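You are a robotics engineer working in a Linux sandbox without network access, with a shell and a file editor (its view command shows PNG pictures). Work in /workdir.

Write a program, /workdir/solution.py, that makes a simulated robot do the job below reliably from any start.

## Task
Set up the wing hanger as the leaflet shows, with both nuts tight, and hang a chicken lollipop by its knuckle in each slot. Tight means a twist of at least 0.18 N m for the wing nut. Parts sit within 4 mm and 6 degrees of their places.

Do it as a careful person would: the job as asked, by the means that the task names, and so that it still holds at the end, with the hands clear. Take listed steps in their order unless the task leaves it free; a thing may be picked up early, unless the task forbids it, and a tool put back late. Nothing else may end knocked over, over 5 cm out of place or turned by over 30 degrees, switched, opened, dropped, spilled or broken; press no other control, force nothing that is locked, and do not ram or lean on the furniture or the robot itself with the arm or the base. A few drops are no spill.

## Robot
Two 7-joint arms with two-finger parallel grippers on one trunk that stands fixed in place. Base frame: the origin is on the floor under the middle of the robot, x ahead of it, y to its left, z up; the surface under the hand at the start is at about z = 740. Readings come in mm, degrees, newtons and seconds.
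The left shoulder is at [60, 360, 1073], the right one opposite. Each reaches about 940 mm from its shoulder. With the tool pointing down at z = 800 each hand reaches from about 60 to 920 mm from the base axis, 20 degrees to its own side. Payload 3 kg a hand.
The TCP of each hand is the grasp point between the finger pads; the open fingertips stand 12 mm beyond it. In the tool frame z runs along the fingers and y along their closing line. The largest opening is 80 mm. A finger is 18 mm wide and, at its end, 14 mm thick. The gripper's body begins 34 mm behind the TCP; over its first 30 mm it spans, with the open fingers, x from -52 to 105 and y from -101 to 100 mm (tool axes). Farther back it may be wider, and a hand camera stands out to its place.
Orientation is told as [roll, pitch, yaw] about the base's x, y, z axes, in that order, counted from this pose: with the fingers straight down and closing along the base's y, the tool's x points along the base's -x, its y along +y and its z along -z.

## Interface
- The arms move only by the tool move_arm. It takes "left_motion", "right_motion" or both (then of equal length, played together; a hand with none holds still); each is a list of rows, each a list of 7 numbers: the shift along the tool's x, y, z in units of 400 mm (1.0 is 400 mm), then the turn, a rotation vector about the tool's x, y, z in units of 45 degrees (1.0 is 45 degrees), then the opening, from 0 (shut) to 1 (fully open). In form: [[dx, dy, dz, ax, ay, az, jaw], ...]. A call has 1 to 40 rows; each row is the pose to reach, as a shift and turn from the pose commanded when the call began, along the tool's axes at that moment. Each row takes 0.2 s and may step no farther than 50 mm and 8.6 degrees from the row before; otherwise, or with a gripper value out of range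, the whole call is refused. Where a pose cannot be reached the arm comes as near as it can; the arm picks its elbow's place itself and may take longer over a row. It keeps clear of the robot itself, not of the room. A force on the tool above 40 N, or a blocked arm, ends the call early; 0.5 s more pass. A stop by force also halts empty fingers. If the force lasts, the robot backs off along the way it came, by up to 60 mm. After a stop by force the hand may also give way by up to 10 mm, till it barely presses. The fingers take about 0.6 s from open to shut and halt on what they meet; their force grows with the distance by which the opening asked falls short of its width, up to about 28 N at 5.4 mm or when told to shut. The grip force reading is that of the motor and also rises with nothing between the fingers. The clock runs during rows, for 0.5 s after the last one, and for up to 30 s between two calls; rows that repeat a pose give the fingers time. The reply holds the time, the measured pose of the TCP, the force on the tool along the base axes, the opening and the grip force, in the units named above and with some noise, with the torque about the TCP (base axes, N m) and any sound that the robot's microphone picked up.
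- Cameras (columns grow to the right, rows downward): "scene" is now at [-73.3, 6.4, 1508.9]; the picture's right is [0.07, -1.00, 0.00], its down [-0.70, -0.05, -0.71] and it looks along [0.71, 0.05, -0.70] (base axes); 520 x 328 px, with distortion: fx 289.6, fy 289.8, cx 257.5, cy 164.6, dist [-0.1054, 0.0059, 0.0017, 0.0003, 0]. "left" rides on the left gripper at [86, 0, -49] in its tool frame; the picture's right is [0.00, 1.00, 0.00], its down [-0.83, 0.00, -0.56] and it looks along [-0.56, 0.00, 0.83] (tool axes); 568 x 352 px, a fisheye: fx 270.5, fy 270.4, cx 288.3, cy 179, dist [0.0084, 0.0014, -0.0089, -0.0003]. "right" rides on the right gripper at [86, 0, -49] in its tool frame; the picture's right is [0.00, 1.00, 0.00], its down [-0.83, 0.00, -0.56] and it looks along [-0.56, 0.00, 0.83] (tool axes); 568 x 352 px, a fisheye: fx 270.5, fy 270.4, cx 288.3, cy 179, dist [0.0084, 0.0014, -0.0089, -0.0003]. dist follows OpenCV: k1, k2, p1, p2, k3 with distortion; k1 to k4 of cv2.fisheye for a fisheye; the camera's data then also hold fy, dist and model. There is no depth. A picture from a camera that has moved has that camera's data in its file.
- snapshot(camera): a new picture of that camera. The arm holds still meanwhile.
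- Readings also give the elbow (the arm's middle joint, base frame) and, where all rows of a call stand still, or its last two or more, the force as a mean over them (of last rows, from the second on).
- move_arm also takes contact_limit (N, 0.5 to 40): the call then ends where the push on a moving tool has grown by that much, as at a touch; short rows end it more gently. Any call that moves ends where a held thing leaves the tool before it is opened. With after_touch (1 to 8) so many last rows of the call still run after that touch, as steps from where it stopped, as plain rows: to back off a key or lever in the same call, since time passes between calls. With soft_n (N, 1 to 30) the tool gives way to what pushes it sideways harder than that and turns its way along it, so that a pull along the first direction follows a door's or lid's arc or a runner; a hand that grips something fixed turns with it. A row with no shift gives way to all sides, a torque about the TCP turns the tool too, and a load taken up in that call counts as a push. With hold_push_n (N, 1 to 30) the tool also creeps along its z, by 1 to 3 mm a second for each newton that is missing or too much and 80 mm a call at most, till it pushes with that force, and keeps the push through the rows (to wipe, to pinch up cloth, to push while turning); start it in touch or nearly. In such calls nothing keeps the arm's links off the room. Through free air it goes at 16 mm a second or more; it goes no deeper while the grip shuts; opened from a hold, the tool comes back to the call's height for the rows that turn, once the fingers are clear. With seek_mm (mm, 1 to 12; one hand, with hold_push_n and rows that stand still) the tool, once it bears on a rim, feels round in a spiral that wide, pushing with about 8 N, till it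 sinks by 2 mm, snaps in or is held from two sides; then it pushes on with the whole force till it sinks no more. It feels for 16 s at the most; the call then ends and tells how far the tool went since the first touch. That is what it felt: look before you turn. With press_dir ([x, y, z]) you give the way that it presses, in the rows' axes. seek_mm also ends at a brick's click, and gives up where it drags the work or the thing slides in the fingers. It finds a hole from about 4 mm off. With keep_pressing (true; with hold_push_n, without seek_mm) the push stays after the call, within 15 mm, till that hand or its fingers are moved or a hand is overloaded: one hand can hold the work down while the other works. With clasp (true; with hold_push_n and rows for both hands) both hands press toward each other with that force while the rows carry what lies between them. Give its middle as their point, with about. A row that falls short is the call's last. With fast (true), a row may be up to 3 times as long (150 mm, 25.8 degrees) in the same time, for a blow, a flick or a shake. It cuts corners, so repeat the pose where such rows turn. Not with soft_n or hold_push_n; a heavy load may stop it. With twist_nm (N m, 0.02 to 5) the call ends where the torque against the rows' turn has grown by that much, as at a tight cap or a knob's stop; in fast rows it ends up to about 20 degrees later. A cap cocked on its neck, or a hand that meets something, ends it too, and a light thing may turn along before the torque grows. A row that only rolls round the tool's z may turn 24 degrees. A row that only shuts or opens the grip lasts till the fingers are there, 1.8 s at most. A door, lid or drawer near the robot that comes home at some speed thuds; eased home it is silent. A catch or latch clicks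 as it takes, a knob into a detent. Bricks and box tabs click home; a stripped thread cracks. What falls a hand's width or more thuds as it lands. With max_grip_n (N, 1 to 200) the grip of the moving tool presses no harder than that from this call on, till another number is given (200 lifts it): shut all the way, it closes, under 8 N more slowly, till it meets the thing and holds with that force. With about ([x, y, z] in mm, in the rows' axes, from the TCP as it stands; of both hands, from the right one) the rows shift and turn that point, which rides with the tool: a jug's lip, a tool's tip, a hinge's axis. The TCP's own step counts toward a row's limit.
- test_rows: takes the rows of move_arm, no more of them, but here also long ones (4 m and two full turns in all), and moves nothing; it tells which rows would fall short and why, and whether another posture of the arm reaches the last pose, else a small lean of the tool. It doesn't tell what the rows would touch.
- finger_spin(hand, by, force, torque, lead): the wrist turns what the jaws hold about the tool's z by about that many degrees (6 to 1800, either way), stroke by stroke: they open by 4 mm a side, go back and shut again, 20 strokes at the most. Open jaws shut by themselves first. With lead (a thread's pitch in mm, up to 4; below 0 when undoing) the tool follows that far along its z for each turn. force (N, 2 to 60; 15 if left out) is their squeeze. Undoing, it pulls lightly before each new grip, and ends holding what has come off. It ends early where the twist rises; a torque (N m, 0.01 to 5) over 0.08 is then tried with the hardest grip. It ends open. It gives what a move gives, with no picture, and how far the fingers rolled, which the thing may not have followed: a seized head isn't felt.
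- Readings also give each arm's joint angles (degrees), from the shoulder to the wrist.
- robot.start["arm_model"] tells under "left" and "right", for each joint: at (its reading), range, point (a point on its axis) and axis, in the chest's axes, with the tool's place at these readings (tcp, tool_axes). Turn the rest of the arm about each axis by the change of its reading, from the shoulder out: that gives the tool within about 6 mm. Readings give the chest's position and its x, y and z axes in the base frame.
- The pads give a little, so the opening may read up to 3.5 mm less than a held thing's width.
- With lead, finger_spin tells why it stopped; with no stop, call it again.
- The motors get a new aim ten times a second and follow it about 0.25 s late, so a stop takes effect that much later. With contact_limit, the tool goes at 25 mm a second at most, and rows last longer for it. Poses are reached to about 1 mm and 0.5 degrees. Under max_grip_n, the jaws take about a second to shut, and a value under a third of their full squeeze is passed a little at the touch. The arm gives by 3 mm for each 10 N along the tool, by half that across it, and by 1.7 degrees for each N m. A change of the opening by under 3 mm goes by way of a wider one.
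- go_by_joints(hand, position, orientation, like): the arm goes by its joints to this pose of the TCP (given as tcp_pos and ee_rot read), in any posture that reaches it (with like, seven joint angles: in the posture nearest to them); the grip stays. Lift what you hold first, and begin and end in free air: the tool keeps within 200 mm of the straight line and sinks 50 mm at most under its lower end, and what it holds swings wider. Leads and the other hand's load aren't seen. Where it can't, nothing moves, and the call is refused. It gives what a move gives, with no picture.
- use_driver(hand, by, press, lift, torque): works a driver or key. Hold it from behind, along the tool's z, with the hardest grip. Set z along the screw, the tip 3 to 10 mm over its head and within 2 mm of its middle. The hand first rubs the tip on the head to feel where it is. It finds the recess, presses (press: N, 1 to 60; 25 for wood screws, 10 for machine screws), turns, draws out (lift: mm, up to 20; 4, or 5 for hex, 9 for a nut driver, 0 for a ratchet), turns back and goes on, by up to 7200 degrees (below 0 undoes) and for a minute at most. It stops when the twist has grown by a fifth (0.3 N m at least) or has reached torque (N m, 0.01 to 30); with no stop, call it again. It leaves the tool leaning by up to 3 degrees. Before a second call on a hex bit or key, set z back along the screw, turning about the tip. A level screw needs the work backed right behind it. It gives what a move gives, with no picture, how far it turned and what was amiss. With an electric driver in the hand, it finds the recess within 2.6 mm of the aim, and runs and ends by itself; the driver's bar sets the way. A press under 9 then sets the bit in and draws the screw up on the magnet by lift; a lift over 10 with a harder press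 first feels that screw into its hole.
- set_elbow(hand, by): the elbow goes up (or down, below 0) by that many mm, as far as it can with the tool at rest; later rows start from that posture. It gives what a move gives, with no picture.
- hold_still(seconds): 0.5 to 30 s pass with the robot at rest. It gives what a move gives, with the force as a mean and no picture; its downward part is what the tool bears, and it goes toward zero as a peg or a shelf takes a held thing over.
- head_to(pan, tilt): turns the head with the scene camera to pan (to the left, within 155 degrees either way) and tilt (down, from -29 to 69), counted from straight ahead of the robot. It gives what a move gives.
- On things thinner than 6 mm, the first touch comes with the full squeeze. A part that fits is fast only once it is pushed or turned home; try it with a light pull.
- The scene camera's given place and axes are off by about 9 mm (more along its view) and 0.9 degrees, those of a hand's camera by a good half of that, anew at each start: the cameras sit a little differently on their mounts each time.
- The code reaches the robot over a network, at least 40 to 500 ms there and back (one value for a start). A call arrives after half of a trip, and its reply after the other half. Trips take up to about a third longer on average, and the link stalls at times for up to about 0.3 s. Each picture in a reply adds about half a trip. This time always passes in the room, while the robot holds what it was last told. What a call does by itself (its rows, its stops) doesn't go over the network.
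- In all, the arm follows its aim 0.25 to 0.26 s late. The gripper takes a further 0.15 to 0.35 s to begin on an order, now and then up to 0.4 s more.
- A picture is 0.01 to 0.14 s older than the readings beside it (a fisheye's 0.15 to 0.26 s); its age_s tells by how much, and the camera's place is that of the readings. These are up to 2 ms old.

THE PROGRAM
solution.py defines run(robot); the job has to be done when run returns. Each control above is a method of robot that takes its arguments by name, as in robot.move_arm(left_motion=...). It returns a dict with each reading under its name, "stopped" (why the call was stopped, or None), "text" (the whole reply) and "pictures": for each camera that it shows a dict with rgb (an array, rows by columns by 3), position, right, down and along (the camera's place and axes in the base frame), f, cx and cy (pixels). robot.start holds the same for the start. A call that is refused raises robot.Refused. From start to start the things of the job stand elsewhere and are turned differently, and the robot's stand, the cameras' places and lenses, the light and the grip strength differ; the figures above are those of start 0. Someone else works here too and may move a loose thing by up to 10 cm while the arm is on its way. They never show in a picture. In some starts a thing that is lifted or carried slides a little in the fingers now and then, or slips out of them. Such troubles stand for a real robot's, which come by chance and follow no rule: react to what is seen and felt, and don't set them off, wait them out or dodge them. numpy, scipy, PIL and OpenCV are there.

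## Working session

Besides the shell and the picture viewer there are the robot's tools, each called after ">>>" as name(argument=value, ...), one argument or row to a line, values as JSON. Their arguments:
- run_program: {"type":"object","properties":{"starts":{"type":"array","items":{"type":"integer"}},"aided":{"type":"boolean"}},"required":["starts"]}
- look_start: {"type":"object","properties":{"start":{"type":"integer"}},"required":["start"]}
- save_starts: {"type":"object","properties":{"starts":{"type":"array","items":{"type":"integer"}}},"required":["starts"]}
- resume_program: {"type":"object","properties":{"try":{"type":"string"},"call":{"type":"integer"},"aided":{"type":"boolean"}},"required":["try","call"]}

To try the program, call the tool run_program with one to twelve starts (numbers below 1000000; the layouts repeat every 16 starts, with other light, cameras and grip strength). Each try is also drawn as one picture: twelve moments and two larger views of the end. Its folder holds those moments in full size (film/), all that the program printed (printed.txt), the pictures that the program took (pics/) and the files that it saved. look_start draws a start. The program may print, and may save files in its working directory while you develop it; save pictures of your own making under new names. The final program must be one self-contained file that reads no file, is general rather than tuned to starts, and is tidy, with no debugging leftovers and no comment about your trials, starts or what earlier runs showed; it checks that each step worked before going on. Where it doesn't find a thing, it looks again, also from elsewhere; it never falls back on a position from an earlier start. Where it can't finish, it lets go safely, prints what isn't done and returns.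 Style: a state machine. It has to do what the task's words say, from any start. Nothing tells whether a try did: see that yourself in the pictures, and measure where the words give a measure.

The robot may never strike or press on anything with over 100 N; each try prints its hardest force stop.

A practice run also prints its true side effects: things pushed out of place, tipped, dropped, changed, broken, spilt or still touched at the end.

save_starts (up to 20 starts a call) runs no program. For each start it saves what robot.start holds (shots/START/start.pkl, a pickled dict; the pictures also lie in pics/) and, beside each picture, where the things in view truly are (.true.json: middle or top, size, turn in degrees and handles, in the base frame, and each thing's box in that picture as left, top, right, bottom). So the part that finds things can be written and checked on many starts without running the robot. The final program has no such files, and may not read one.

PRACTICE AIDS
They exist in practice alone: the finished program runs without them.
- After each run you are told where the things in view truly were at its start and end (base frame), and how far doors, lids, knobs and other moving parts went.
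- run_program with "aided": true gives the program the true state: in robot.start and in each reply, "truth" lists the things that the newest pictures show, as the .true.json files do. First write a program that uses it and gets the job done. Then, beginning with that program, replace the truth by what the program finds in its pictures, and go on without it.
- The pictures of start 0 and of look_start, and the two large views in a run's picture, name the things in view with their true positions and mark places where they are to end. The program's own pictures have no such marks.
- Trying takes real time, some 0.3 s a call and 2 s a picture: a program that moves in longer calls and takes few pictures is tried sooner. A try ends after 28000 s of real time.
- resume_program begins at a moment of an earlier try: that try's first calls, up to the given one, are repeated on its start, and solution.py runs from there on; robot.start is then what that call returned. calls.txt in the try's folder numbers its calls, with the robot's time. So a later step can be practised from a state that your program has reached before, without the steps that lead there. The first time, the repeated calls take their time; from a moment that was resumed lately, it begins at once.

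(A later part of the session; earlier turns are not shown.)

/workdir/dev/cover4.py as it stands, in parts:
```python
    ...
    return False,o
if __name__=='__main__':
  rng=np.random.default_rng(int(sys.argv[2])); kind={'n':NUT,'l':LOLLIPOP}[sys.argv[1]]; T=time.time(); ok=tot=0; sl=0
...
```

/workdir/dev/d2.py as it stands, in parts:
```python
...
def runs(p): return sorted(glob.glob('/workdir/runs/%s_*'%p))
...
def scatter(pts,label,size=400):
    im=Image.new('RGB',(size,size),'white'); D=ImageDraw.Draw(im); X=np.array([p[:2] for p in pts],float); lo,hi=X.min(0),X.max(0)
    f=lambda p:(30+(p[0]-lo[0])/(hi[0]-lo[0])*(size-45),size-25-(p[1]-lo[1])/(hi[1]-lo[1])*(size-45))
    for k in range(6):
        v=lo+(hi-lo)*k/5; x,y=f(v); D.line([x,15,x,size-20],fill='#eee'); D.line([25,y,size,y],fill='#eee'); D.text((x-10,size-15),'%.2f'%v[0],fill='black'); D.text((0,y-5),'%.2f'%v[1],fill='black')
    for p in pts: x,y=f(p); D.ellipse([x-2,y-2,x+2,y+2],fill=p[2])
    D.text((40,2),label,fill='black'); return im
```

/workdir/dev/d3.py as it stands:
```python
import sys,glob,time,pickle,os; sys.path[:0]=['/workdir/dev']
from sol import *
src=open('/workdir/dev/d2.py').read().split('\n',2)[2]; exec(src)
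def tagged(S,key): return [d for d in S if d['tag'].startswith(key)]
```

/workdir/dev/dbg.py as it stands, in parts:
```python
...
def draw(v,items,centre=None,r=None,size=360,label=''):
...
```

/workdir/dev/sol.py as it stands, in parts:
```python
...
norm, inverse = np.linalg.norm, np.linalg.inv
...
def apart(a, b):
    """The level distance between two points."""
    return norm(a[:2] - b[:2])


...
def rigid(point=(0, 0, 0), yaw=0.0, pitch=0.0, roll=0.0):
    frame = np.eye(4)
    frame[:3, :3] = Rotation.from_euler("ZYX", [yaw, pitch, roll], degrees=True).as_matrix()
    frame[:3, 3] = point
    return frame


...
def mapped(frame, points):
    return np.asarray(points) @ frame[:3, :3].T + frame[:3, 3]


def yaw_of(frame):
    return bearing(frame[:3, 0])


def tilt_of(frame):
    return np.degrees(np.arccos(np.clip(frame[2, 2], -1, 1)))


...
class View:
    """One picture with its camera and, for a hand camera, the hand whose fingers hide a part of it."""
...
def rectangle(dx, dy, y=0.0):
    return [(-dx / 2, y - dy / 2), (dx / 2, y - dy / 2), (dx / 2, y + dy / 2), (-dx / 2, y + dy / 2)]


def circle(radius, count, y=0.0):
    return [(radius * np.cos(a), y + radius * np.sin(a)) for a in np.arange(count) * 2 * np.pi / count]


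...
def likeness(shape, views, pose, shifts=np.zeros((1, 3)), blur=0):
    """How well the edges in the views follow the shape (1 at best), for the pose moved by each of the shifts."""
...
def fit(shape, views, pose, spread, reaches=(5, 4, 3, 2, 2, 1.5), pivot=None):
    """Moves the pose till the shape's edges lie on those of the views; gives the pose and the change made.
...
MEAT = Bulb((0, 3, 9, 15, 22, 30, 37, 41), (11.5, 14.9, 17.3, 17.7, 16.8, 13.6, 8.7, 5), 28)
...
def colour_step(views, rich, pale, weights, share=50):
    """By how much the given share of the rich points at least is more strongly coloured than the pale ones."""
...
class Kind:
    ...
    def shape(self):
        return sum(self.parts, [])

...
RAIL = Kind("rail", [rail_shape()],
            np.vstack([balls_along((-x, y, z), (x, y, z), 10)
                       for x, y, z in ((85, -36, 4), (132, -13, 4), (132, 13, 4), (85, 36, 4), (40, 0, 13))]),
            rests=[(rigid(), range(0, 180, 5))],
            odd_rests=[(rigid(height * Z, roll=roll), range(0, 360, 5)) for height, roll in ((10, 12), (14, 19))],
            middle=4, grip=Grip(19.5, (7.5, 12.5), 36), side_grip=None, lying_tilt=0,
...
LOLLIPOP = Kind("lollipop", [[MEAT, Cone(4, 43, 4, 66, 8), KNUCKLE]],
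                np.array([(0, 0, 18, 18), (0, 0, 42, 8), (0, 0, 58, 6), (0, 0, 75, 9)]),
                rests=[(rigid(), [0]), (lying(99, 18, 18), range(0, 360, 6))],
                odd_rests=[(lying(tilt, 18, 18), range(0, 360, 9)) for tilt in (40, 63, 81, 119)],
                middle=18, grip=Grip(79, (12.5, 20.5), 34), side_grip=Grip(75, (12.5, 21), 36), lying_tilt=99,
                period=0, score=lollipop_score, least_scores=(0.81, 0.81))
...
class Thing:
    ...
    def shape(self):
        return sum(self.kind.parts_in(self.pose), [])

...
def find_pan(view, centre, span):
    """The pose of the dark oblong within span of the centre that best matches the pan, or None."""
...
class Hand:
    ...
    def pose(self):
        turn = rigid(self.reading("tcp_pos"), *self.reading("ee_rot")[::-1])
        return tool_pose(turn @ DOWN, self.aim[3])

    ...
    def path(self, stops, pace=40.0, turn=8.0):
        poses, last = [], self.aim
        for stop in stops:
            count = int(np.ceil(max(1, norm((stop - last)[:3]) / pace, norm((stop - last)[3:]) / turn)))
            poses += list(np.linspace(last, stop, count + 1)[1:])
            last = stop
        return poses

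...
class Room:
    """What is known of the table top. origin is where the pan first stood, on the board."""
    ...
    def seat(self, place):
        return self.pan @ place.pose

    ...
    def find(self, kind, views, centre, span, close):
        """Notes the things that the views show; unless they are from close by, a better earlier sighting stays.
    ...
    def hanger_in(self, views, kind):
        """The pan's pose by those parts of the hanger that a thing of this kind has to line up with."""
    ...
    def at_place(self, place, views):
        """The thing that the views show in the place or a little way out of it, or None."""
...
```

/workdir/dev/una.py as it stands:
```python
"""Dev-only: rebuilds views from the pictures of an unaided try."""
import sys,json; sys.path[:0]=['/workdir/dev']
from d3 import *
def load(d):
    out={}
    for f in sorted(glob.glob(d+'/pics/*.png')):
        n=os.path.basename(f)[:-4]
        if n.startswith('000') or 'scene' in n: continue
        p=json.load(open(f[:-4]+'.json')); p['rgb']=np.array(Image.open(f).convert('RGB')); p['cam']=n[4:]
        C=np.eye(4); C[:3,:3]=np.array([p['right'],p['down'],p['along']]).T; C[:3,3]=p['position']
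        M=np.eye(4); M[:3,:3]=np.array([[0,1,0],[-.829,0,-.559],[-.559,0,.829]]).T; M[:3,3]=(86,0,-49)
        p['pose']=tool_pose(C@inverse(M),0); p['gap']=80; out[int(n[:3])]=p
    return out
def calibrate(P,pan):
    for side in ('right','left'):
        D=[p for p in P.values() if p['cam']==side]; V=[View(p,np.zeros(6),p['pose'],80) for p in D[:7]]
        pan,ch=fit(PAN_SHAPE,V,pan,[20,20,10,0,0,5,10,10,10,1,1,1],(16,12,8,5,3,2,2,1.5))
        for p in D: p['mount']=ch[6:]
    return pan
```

```bash
cd /workdir; cat > dev/sh.py <<'E'
import sys,glob
from PIL import Image, ImageDraw
def sheet(d,ns,out,cols=3):
    ims=[]
    for n in ns:
        f=glob.glob(f'{d}/pics/{n:03d}_*.png')[0]; im=Image.open(f).convert('RGB'); ImageDraw.Draw(im).text((250,5),str(n),fill=(255,255,0)); ims.append(im)
    W,H=ims[0].size; S=Image.new('RGB',(W*cols,H*((len(ims)+cols-1)//cols)))
    for i,im in enumerate(ims): S.paste(im,((i%cols)*W,(i//cols)*H))
    S.save(out)
sheet('/workdir/runs/'+sys.argv[1],list(map(int,sys.argv[3:])),'/workdir/v/'+sys.argv[2])
E
python3 dev/sh.py 044_start134 a134.png 648 659 661 663 665 680 697 706 708; grep -n snapshot runs/044_start134/calls.txt | awk '{print NR": "$0}' | sed -n 78,100p; sed -n 600,675p runs/044_start134/calls.txt | tr '\n' ';'
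```

```text
78: 487:487 858.1 s snapshot
79: 489:489 862.9 s snapshot
80: 502:502 882.5 s snapshot
81: 509:509 894.0 s snapshot
82: 511:511 896.0 s snapshot
83: 519:519 908.8 s snapshot
84: 521:521 910.7 s snapshot
85: 523:523 915.6 s snapshot
86: 535:535 934.0 s snapshot
87: 542:542 944.9 s snapshot
88: 544:544 946.9 s snapshot
89: 547:547 951.4 s snapshot
90: 549:549 953.4 s snapshot
91: 551:551 957.7 s snapshot
92: 563:563 976.2 s snapshot
93: 572:572 989.5 s snapshot
94: 574:574 991.4 s snapshot
95: 577:577 995.9 s snapshot
96: 579:579 997.9 s snapshot
97: 581:581 1002.6 s snapshot
98: 594:594 1021.5 s snapshot
99: 603:603 1034.3 s snapshot
100: 605:605 1036.3 s snapshot
600 1031.0 s move_arm;601 1032.5 s move_arm;602 1034.1 s move_arm;603 1034.3 s snapshot;604 1036.0 s move_arm;605 1036.3 s snapshot;606 1039.4 s move_arm;607 1039.7 s snapshot;608 1041.4 s move_arm;609 1041.6 s snapshot;610 1045.4 s move_arm;611 1045.7 s snapshot;612 1047.0 s move_arm;613 1048.2 s move_arm;614 1049.3 s move_arm;615 1052.1 s move_arm;616 1053.2 s move_arm;617 1054.4 s move_arm;618 1055.5 s move_arm;619 1057.1 s move_arm;620 1058.9 s move_arm;621 1060.1 s move_arm;622 1062.0 s move_arm;623 1064.0 s move_arm;624 1066.1 s move_arm;625 1066.4 s snapshot;626 1067.8 s move_arm;627 1069.0 s move_arm;628 1071.4 s move_arm;629 1072.9 s move_arm;630 1074.1 s move_arm;631 1076.5 s move_arm;632 1078.0 s move_arm;633 1079.2 s move_arm;634 1080.3 s move_arm;635 1081.5 s move_arm;636 1083.9 s move_arm;637 1085.3 s move_arm;638 1086.4 s move_arm;639 1087.8 s move_arm;640 1088.8 s move_arm;641 1090.9 s move_arm;642 1091.2 s snapshot;643 1092.6 s move_arm;644 1093.7 s move_arm;645 1094.9 s move_arm;646 1097.8 s move_arm;647 1099.1 s move_arm;648 1100.7 s move_arm;649 1102.2 s move_arm;650 1103.8 s move_arm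;651 1104.0 s snapshot;652 1105.7 s move_arm;653 1106.0 s snapshot;654 1108.5 s move_arm;655 1110.5 s move_arm;656 1111.6 s move_arm;657 1113.2 s move_arm;658 1114.3 s move_arm;659 1115.9 s move_arm;660 1116.8 s move_arm;661 1118.4 s move_arm;662 1119.9 s move_arm;663 1121.7 s move_arm;664 1123.2 s move_arm;665 1124.8 s move_arm;666 1126.1 s go_by_joints;667 1127.7 s move_arm;668 1129.4 s move_arm;669 1130.7 s go_by_joints;670 1132.8 s move_arm;671 1133.1 s snapshot;672 1134.8 s move_arm;673 1135.0 s snapshot;674 1139.2 s move_arm;675 1141.9 s move_arm;
```

View /workdir/v/a134.png

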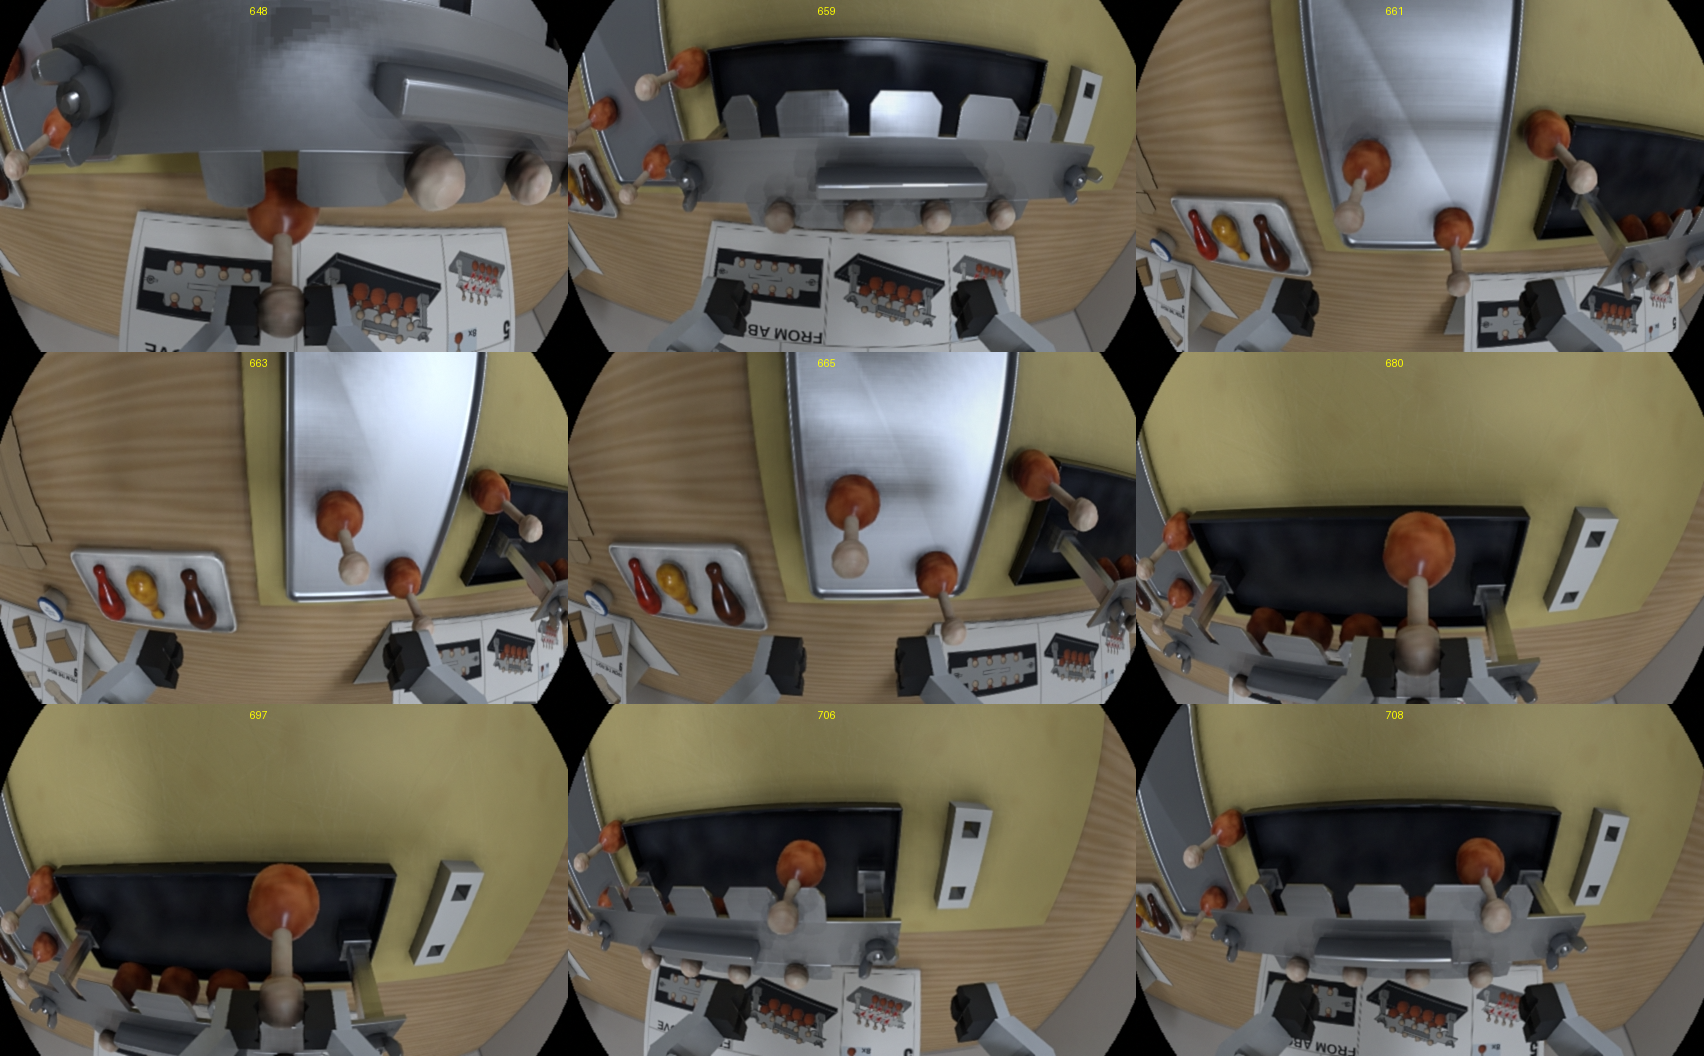

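```bash
cd /workdir; cat > dev/z2.py <<'E'
import sys; sys.path[:0]=['/workdir/dev']
from una import *
P=load('/workdir/runs/044_start134'); pan=calibrate(P,rigid((680,-40,750)))
room=Room(); room.origin=room.pan=pan
for p in room.places[:9]: p.filled=True
def V(n,g=80): p=P[n]; return View(p,p['mount'],p['pose'],g)
print(pan[:3,3],yaw_of(pan))
for a in ((657,659),(680,),(697,),(706,708),(727,729)):
    q=room.hanger_in([V(n) for n in a],LOLLIPOP); print(a,q[:3,3],yaw_of(q))
room.pan=room.hanger_in([V(657),V(659)],LOLLIPOP)
for t in room.find(LOLLIPOP,[V(661),V(663)],np.array([660,-340,750.]),95,True): print(t.pose[:3,3],t.score)
ims=[]
for n in (665,648,680,697,754,786,817):
    print(n,P[n]['pose'], mapped(inverse(room.pan),P[n]['pose'][:3]))
    if n==665: continue
    v=V(n,17); pose=rigid(P[n]['pose'][:3]-79*Z)
    f,ch=fit(LOLLIPOP.shape,[v],pose,[1,0,4,0,4,0],(12,9,7,5,3,2,2),pivot=v.tool); print('   ',ch,likeness(LOLLIPOP.shape,[v],f))
    f2,ch=fit(LOLLIPOP.shape,[v],pose,[3,1,4,2,6,0],(12,9,7,5,3,2,2),pivot=v.tool); print('   ',ch,likeness(LOLLIPOP.shape,[v],f2))
    ims.append(draw(v,[(LOLLIPOP.shape,pose),(LOLLIPOP.shape,f)],mapped(pose,55*Z),50,400,str(n)))
vs=[V(706),V(708)]; room.pan=room.hanger_in(vs,LOLLIPOP)
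t=room.at_place(room.places[9],vs); print(t and mapped(inverse(room.pan),t.pose[:3,3]))
for v in vs: ims.append(draw(v,[(LOLLIPOP.shape,t and t.pose),(RAIL.shape,room.seat(room.rail))],mapped(room.seat(room.places[9]),55*Z),50,400))
sheet(ims,'b134.png',4)
E
python3 dev/z2.py; python3 dev/sh.py 044_start134 c134.png 727 729 754 763 765 825
```

```text
[679.1 -40.3 750.6] -0.2047829723960092
(657, 659) [679.8 -39.9 750.6] -0.054498173067632
(680,) [679.1 -40.3 750.6] -0.2047829723960092
(697,) [682.7 -39.6 750.6] -0.7951611414341675
(706, 708) [681.5 -39.6 750.6] -0.6395827110380891
(727, 729) [681.4 -40.2 750.6] -0.7566073219474468
[ 653.5 -350.2  754.8] 1.0569933826000932
[ 720.3 -280.3  754.3] 0.9778992292644804
665 [ 655.2 -349.6  890.9   -0.    -0.1   -0. ] [ -24.3 -309.7  140.2]
648 [ 753.7 -108.7  884.6    0.2   -0.4    0. ] [ 74.  -68.7 134. ]
    [ 0.   0.   1.2  0.  -0.1  0. ] [0.4]
    [ 3.5  0.3  0.1  0.1 -2.4  0. ] [0.4]
680 [607.7  30.1 886.1  -0.1  -0.3   0.1] [-72.1  69.9 135.4]
    [ 0.2  0.  -0.   0.   4.3  0. ] [0.4]
    [-0.6  0.  -0.8 -0.1  5.4  0. ] [0.4]
697 [607.4  28.7 884.9  -0.2  -0.    0.1] [-72.4  68.5 134.2]
    [0.3 0.  4.4 0.  2.3 0. ] [0.5]
    [ 2.9  0.   5.2 -0.2 -0.3  0. ] [0.6]
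754 [609.   29.5 886.   -1.   -0.3  -0.1] [-70.9  69.4 135.3]
    [0.  0.  2.2 0.  0.8 0. ] [0.5]
    [ 2.4 -0.   1.3 -0.8 -0.3  0. ] [0.5]
786 [609.  -16.7 885.   -0.3  -0.2  -0. ] [-70.8  23.1 134.4]
    [-0.1  0.   1.5  0.   1.5  0. ] [0.5]
    [ 1.8  0.1  0.8 -0.6  0.5  0. ] [0.6]
817 [606.5 -62.9 885.5  14.2 -12.2  -0.2] [-73.2 -23.  134.9]
    [0.1 0.  1.2 0.  0.9 0. ] [0.6]
    [ 1.6 -0.  -0.5 -0.6  0.4  0. ] [0.5]
[-30.   68.8  40.1]
```

View /workdir/v/b134.png

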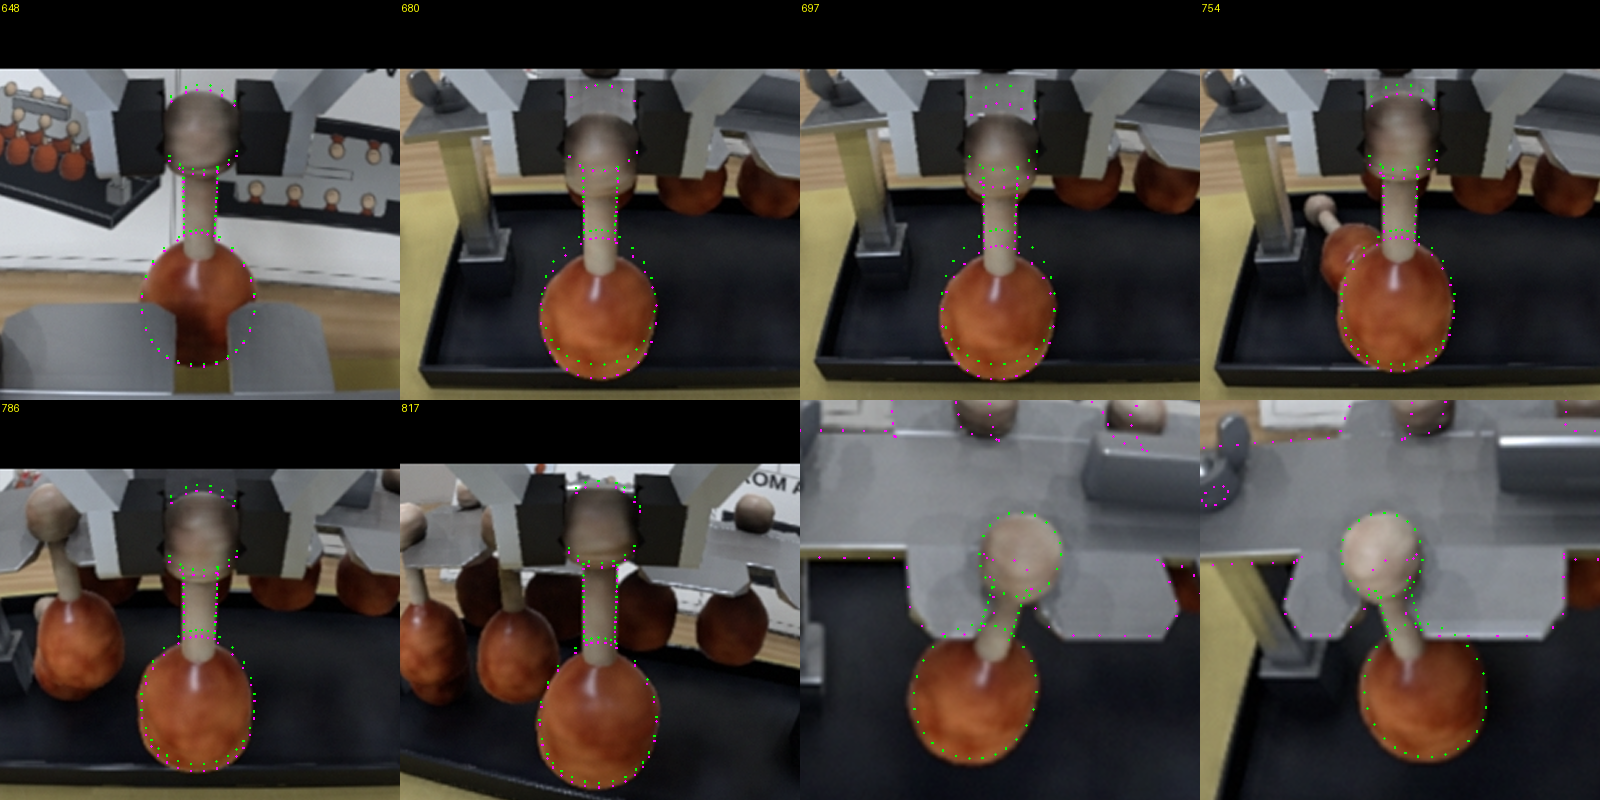

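View /workdir/v/c134.png

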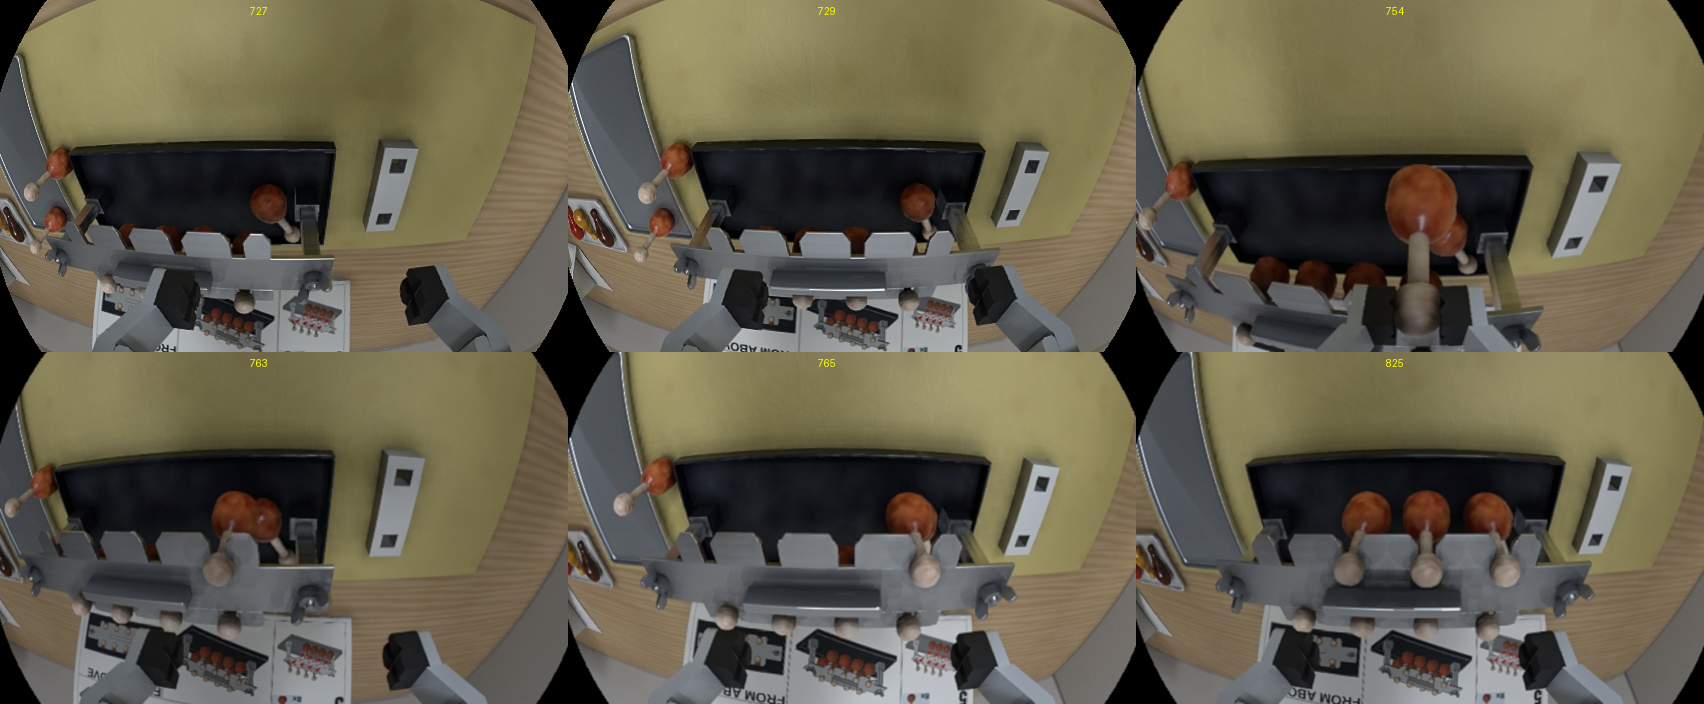

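```bash
cd /workdir; cat > dev/z3.py <<'E'
import sys; sys.path[:0]=['/workdir/dev']
from una import *
from multiprocessing import Pool
LOLLIPOP.least_scores=(0.6,0.81)
def feats(views,pose):
    meat = mapped(pose, [(x, y, 14) for x, y in circle(8, 8)])
    knuckle = mapped(pose, [(x, y, 76) for x, y in circle(4, 6)])
    bone = mapped(pose, [(0,0,z) for z in (50,54,58,62)])
    return dict(all=likeness(LOLLIPOP.shape,views,pose)[0],meat=likeness([MEAT],views,pose)[0],top=likeness(LOLLIPOP.shape[1:],views,pose)[0],
      ck=colour_step(views,meat,knuckle,[-0.7,1,1]),cb=colour_step(views,meat,bone,[-0.7,1,1]),rk=colour_step(views,meat,knuckle,[0,1,0]),yk=colour_step(views,meat,knuckle,[0,0,1]))
def one(d):
    P=load(d); ns=sorted(P); P={n:P[n] for n in ns}
    g=P[ns[0]]['pose'][:3]-[-40,-30,240]
    pan=find_pan(View(P[ns[0]],np.zeros(6),P[ns[0]]['pose'],80),np.array([g[0],g[1],750]),110)
    pan=calibrate(P,pan); out=[]; held=[]
    def V(n): p=P[n]; return View(p,p['mount'],p['pose'],80)
    k=0
    for a,b in zip(ns,ns[1:]):
        pa,pb=P[a]['pose'],P[b]['pose']
        if P[a]['cam']!=P[b]['cam'] or abs(abs(pa[1]-pb[1])-84)>4 or abs(pa[0]-pb[0])>20: continue
        c=(pa+pb)[:3]/2+[18,0,0]; close=pa[2]<925
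        if c[1]>pan[1,3]-150: continue
        k+=1
        if k>14: break
        room=Room(); room.origin=room.pan=pan; views=[V(a),V(b)]
        for t in room.find(LOLLIPOP,views,c,170,False):
            out.append(dict(run=d[-3:],n=a,close=close,dist=apart(t.middle,c),loc=mapped(inverse(pan),t.middle),tilt=tilt_of(t.pose),score=t.score,im=np.array(draw(views[0],[(LOLLIPOP.shape,t.pose)],mapped(t.pose,40*Z),60,130)),**feats(views,t.pose)))
    for n in ns:
        q=mapped(inverse(pan),P[n]['pose'][:3])
        if abs(abs(q[0])-74)<7 and abs(q[2]-134)<4 and abs(q[1])<80: held.append((d[-3:],n,P[n]))
    return out,held
if __name__=='__main__':
    R=Pool(2).map(one,runs('044')+runs('043'),1)
    pickle.dump(R,open('/workdir/dev/z3.pkl','wb'))
E
export OMP_NUM_THREADS=1 OPENBLAS_NUM_THREADS=1; time timeout 570 python3 dev/z3.py
```

```text
real	7m55.870s
user	15m3.568s
sys	0m3.771s
```

```bash
cd /workdir; cat > dev/z4.py <<'E'
import sys; sys.path[:0]=['/workdir/dev']
from una import *
R=pickle.load(open('/workdir/dev/z3.pkl','rb')); A=[o for r in R for o in r[0]]
def new(o):
    odd=np.clip(min(o['tilt'],abs(o['tilt']-99))-3,0,10)
    return o['all']+0.3*min(o['ck'],o['cb']+0.15,1.5,4*o['rk']-2*o['yk']+0.2)-0.009*odd
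print(len(A))
for o in A: o['new']=new(o); o['dr']=40<o['loc'][0]<150 and -620<o['loc'][1]<-420
D=sorted([o for o in A if o['dr']],key=lambda o:-o['score'])[:36]
T=sorted([o for o in A if not o['dr'] and o['score']>0.76],key=lambda o:o['new'])[:60]
ims=[]
for o in D+T:
    im=Image.fromarray(o['im']); d=ImageDraw.Draw(im); d.rectangle([0,0,130,22],fill=0); d.text((1,0),'%s %.2f>%.2f t%.2f'%('C' if o['close'] else 'f',o['score'],o['new'],o['top']),fill=(255,255,0)); d.text((1,11),'%.1f %.1f r%.2f y%.2f'%(o['ck'],o['cb'],o['rk'],o['yk']),fill=(255,255,0)); ims.append(im)
sheet(ims,'z4.png',12)
B=[o for o in A if o['dr'] or o['score']>0.81]
col=lambda o:'red' if o['dr'] else ('blue' if o['close'] else 'green')
sheet([scatter([(o[a],o[b],col(o)) for o in B],a+' '+b,420) for a,b in (('score','new'),('rk','yk'),('ck','cb'),('top','meat'))],'z5.png',4)
E
python3 dev/z4.py
```

```text
896
```

View /workdir/v/z4.png

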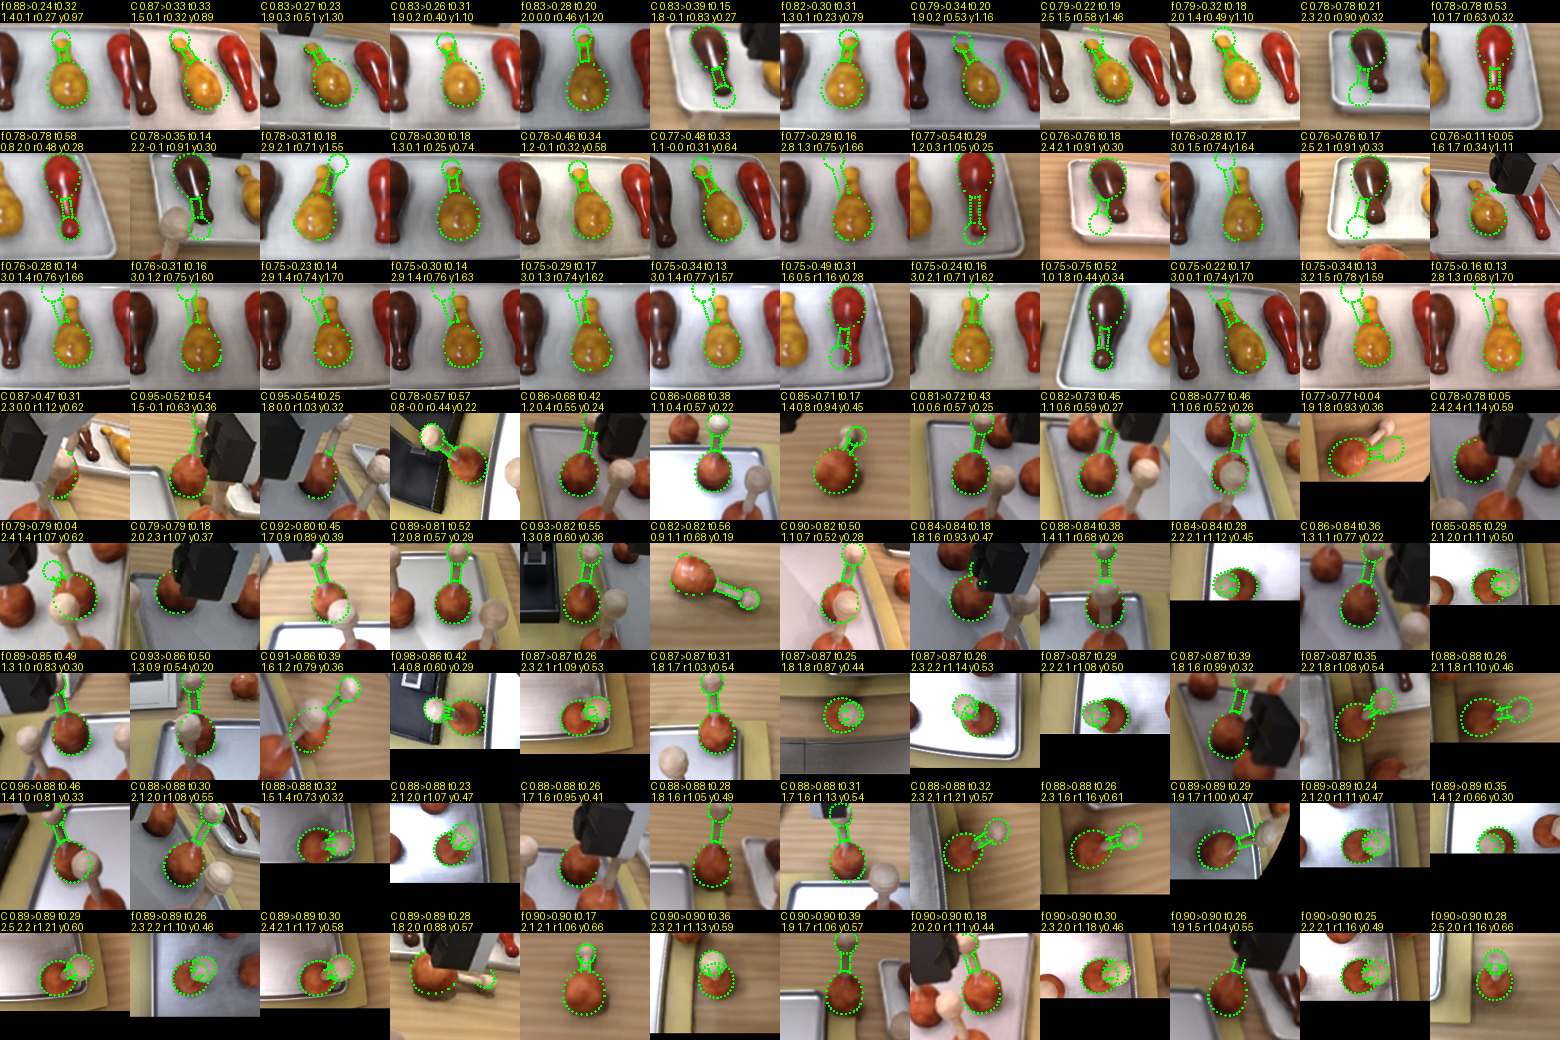

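View /workdir/v/z5.png

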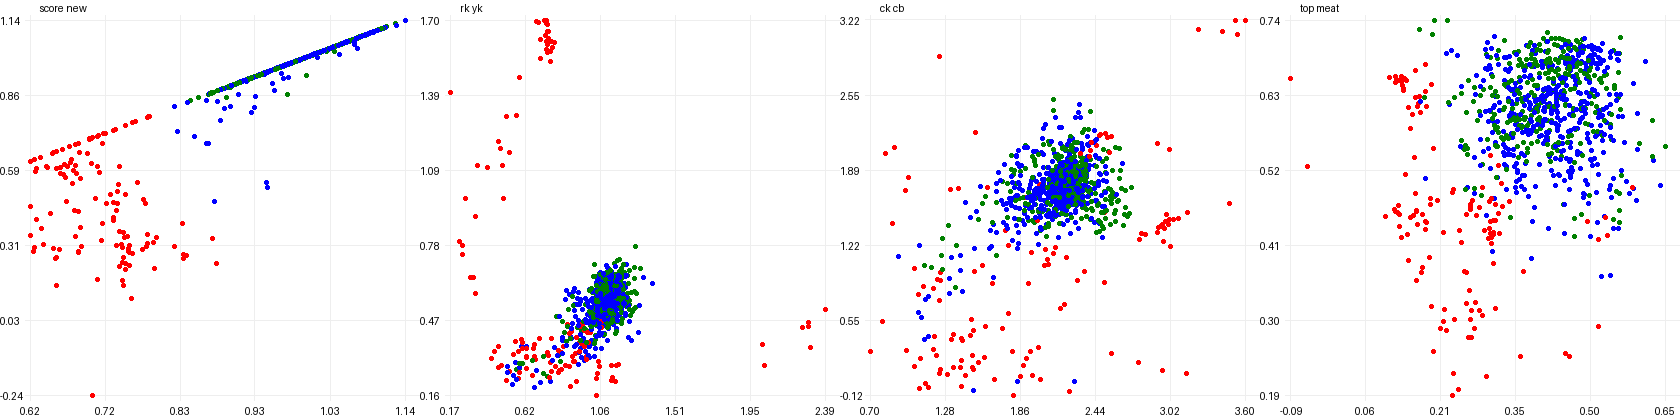

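```bash
cd /workdir; cat dev/ed.py; cat > dev/z6.py <<'E'
import sys; sys.path[:0]=['/workdir/dev']
from una import *
R=pickle.load(open('/workdir/dev/z3.pkl','rb')); H=[h for r in R for h in r[1]]
rows=[];ims=[]
for run_,n,p in H:
    v=View(p,p['mount'],p['pose'],17); pose=rigid(p['pose'][:3]-79*Z); S=LOLLIPOP.shape
    f,ch=fit(S,[v],pose,[1,0,4,0,4,0],(12,9,7,5,3,2,2),pivot=v.tool); l0=likeness(S,[v],f)[0]
    res=[]
    for d in (0,5,10):
        g=v.tool@rigid(d*Z)@inverse(v.tool)@pose
        f2,_=fit(S,[v],g,[1,0,4,0,4,0],(12,9,7,5,3,2,2),pivot=v.tool); res.append((likeness(S,[v],f2)[0],f2))
    b=max(res,key=lambda r:r[0]); 
    desc=lambda f:np.r_[(mapped(f,60*Z)-mapped(pose,60*Z))[[0,2]],tilt_of(f)]
    rows.append(np.r_[desc(f),desc(b[1])])
    if np.abs(desc(b[1])).max()>2.8 or np.abs(desc(f)).max()>2.8:
        print(run_,n,desc(f),round(l0,2),'|',[(desc(r[1]),round(r[0],2)) for r in res[1:]]); ims.append(draw(v,[(S,f),(S,b[1])],mapped(pose,55*Z),45,260,run_+' '+str(n)))
rows=np.array(rows); print(len(rows),np.median(rows,0),np.percentile(rows,5,0),np.percentile(rows,95,0)); sheet(ims[:24],'z6.png',6)
E
python3 dev/z6.py | sed 's/array//g;s/np.float64//g'
```

```text
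def sub(f,*pairs):
    s=open(f).read()
    for a,b in zip(pairs[::2],pairs[1::2]):
        assert s.count(a)==1,(f,a,s.count(a)); s=s.replace(a,b)
    open(f,'w').write(s)
131 533 [ 0.9 -1.4  2.1] 0.27 | [(([ 1.2, -1.5,  1.9]), (0.27)), (([ 4. , -7.2,  4.3]), (0.29))]
131 711 [-0.3 -4.6  0.5] 0.45 | [(([-0.2, -4.7,  0.5]), (0.45)), (([-0.1, -4.8,  0.5]), (0.45))]
134 680 [-1.6  0.1  4.3] 0.36 | [(([-0.7, -6.4,  1. ]), (0.54)), (([-0.6, -6.6,  1. ]), (0.55))]
134 697 [-1.1 -4.4  2.3] 0.46 | [(([-0.8, -6.4,  1.2]), (0.55)), (([-0.7, -6.5,  1.2]), (0.56))]
135 499 [ 1.4 -1.1  3. ] 0.22 | [(([ 1.7, -1.2,  2.8]), (0.23)), (([  6.2, -10.3,   7.6]), (0.16))]
135 562 [ 1.4 -3.2  1.9] 0.26 | [(([ 1.7, -3.3,  1.8]), (0.26)), (([ 4. , -8. ,  3.9]), (0.3))]
137 647 [-0.9  0.5  2.1] 0.21 | [(([ 0. , -4.5,  0.2]), (0.29)), (([ 0.9, -9.3,  1.7]), (0.3))]
139 512 [-0.8 -2.3  3.3] 0.36 | [(([-0.9, -2.3,  3.2]), (0.36)), (([-0.9, -2.3,  3.1]), (0.37))]
139 544 [-1.1  2.1  1.9] 0.08 | [(([ 0.6, -7.1,  1.5]), (0.32)), (([ 0.7, -7.2,  1.5]), (0.32))]
142 488 [-0.4 -4.7  0.5] 0.32 | [(([-0.3, -4.8,  0.6]), (0.32)), (([-0.3, -4.9,  0.6]), (0.32))]
112 560 [ 2.2 -1.8  5. ] 0.27 | [(([ 0.9, -1.8,  1. ]), (0.3)), (([ 5.8, -8.8,  7.1]), (0.27))]
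116 533 [-1.6 -0.1  3.8] 0.36 | [(([-1.7, -0.1,  3.6]), (0.36)), (([ 1.5, -9.8,  1. ]), (0.15))]
127 548 [-0.3 -2.9  0.1] 0.31 | [(([-0.1, -3.1,  0. ]), (0.31)), (([  3.5, -12. ,   6.9]), (0.28))]
151 [-0.3 -0.7  0.8 -0.3 -0.8  0.8] [-0.9 -2.3  0.  -0.9 -4.   0. ] [0.3 0.9 2.4 0.8 0.8 2.4]
```

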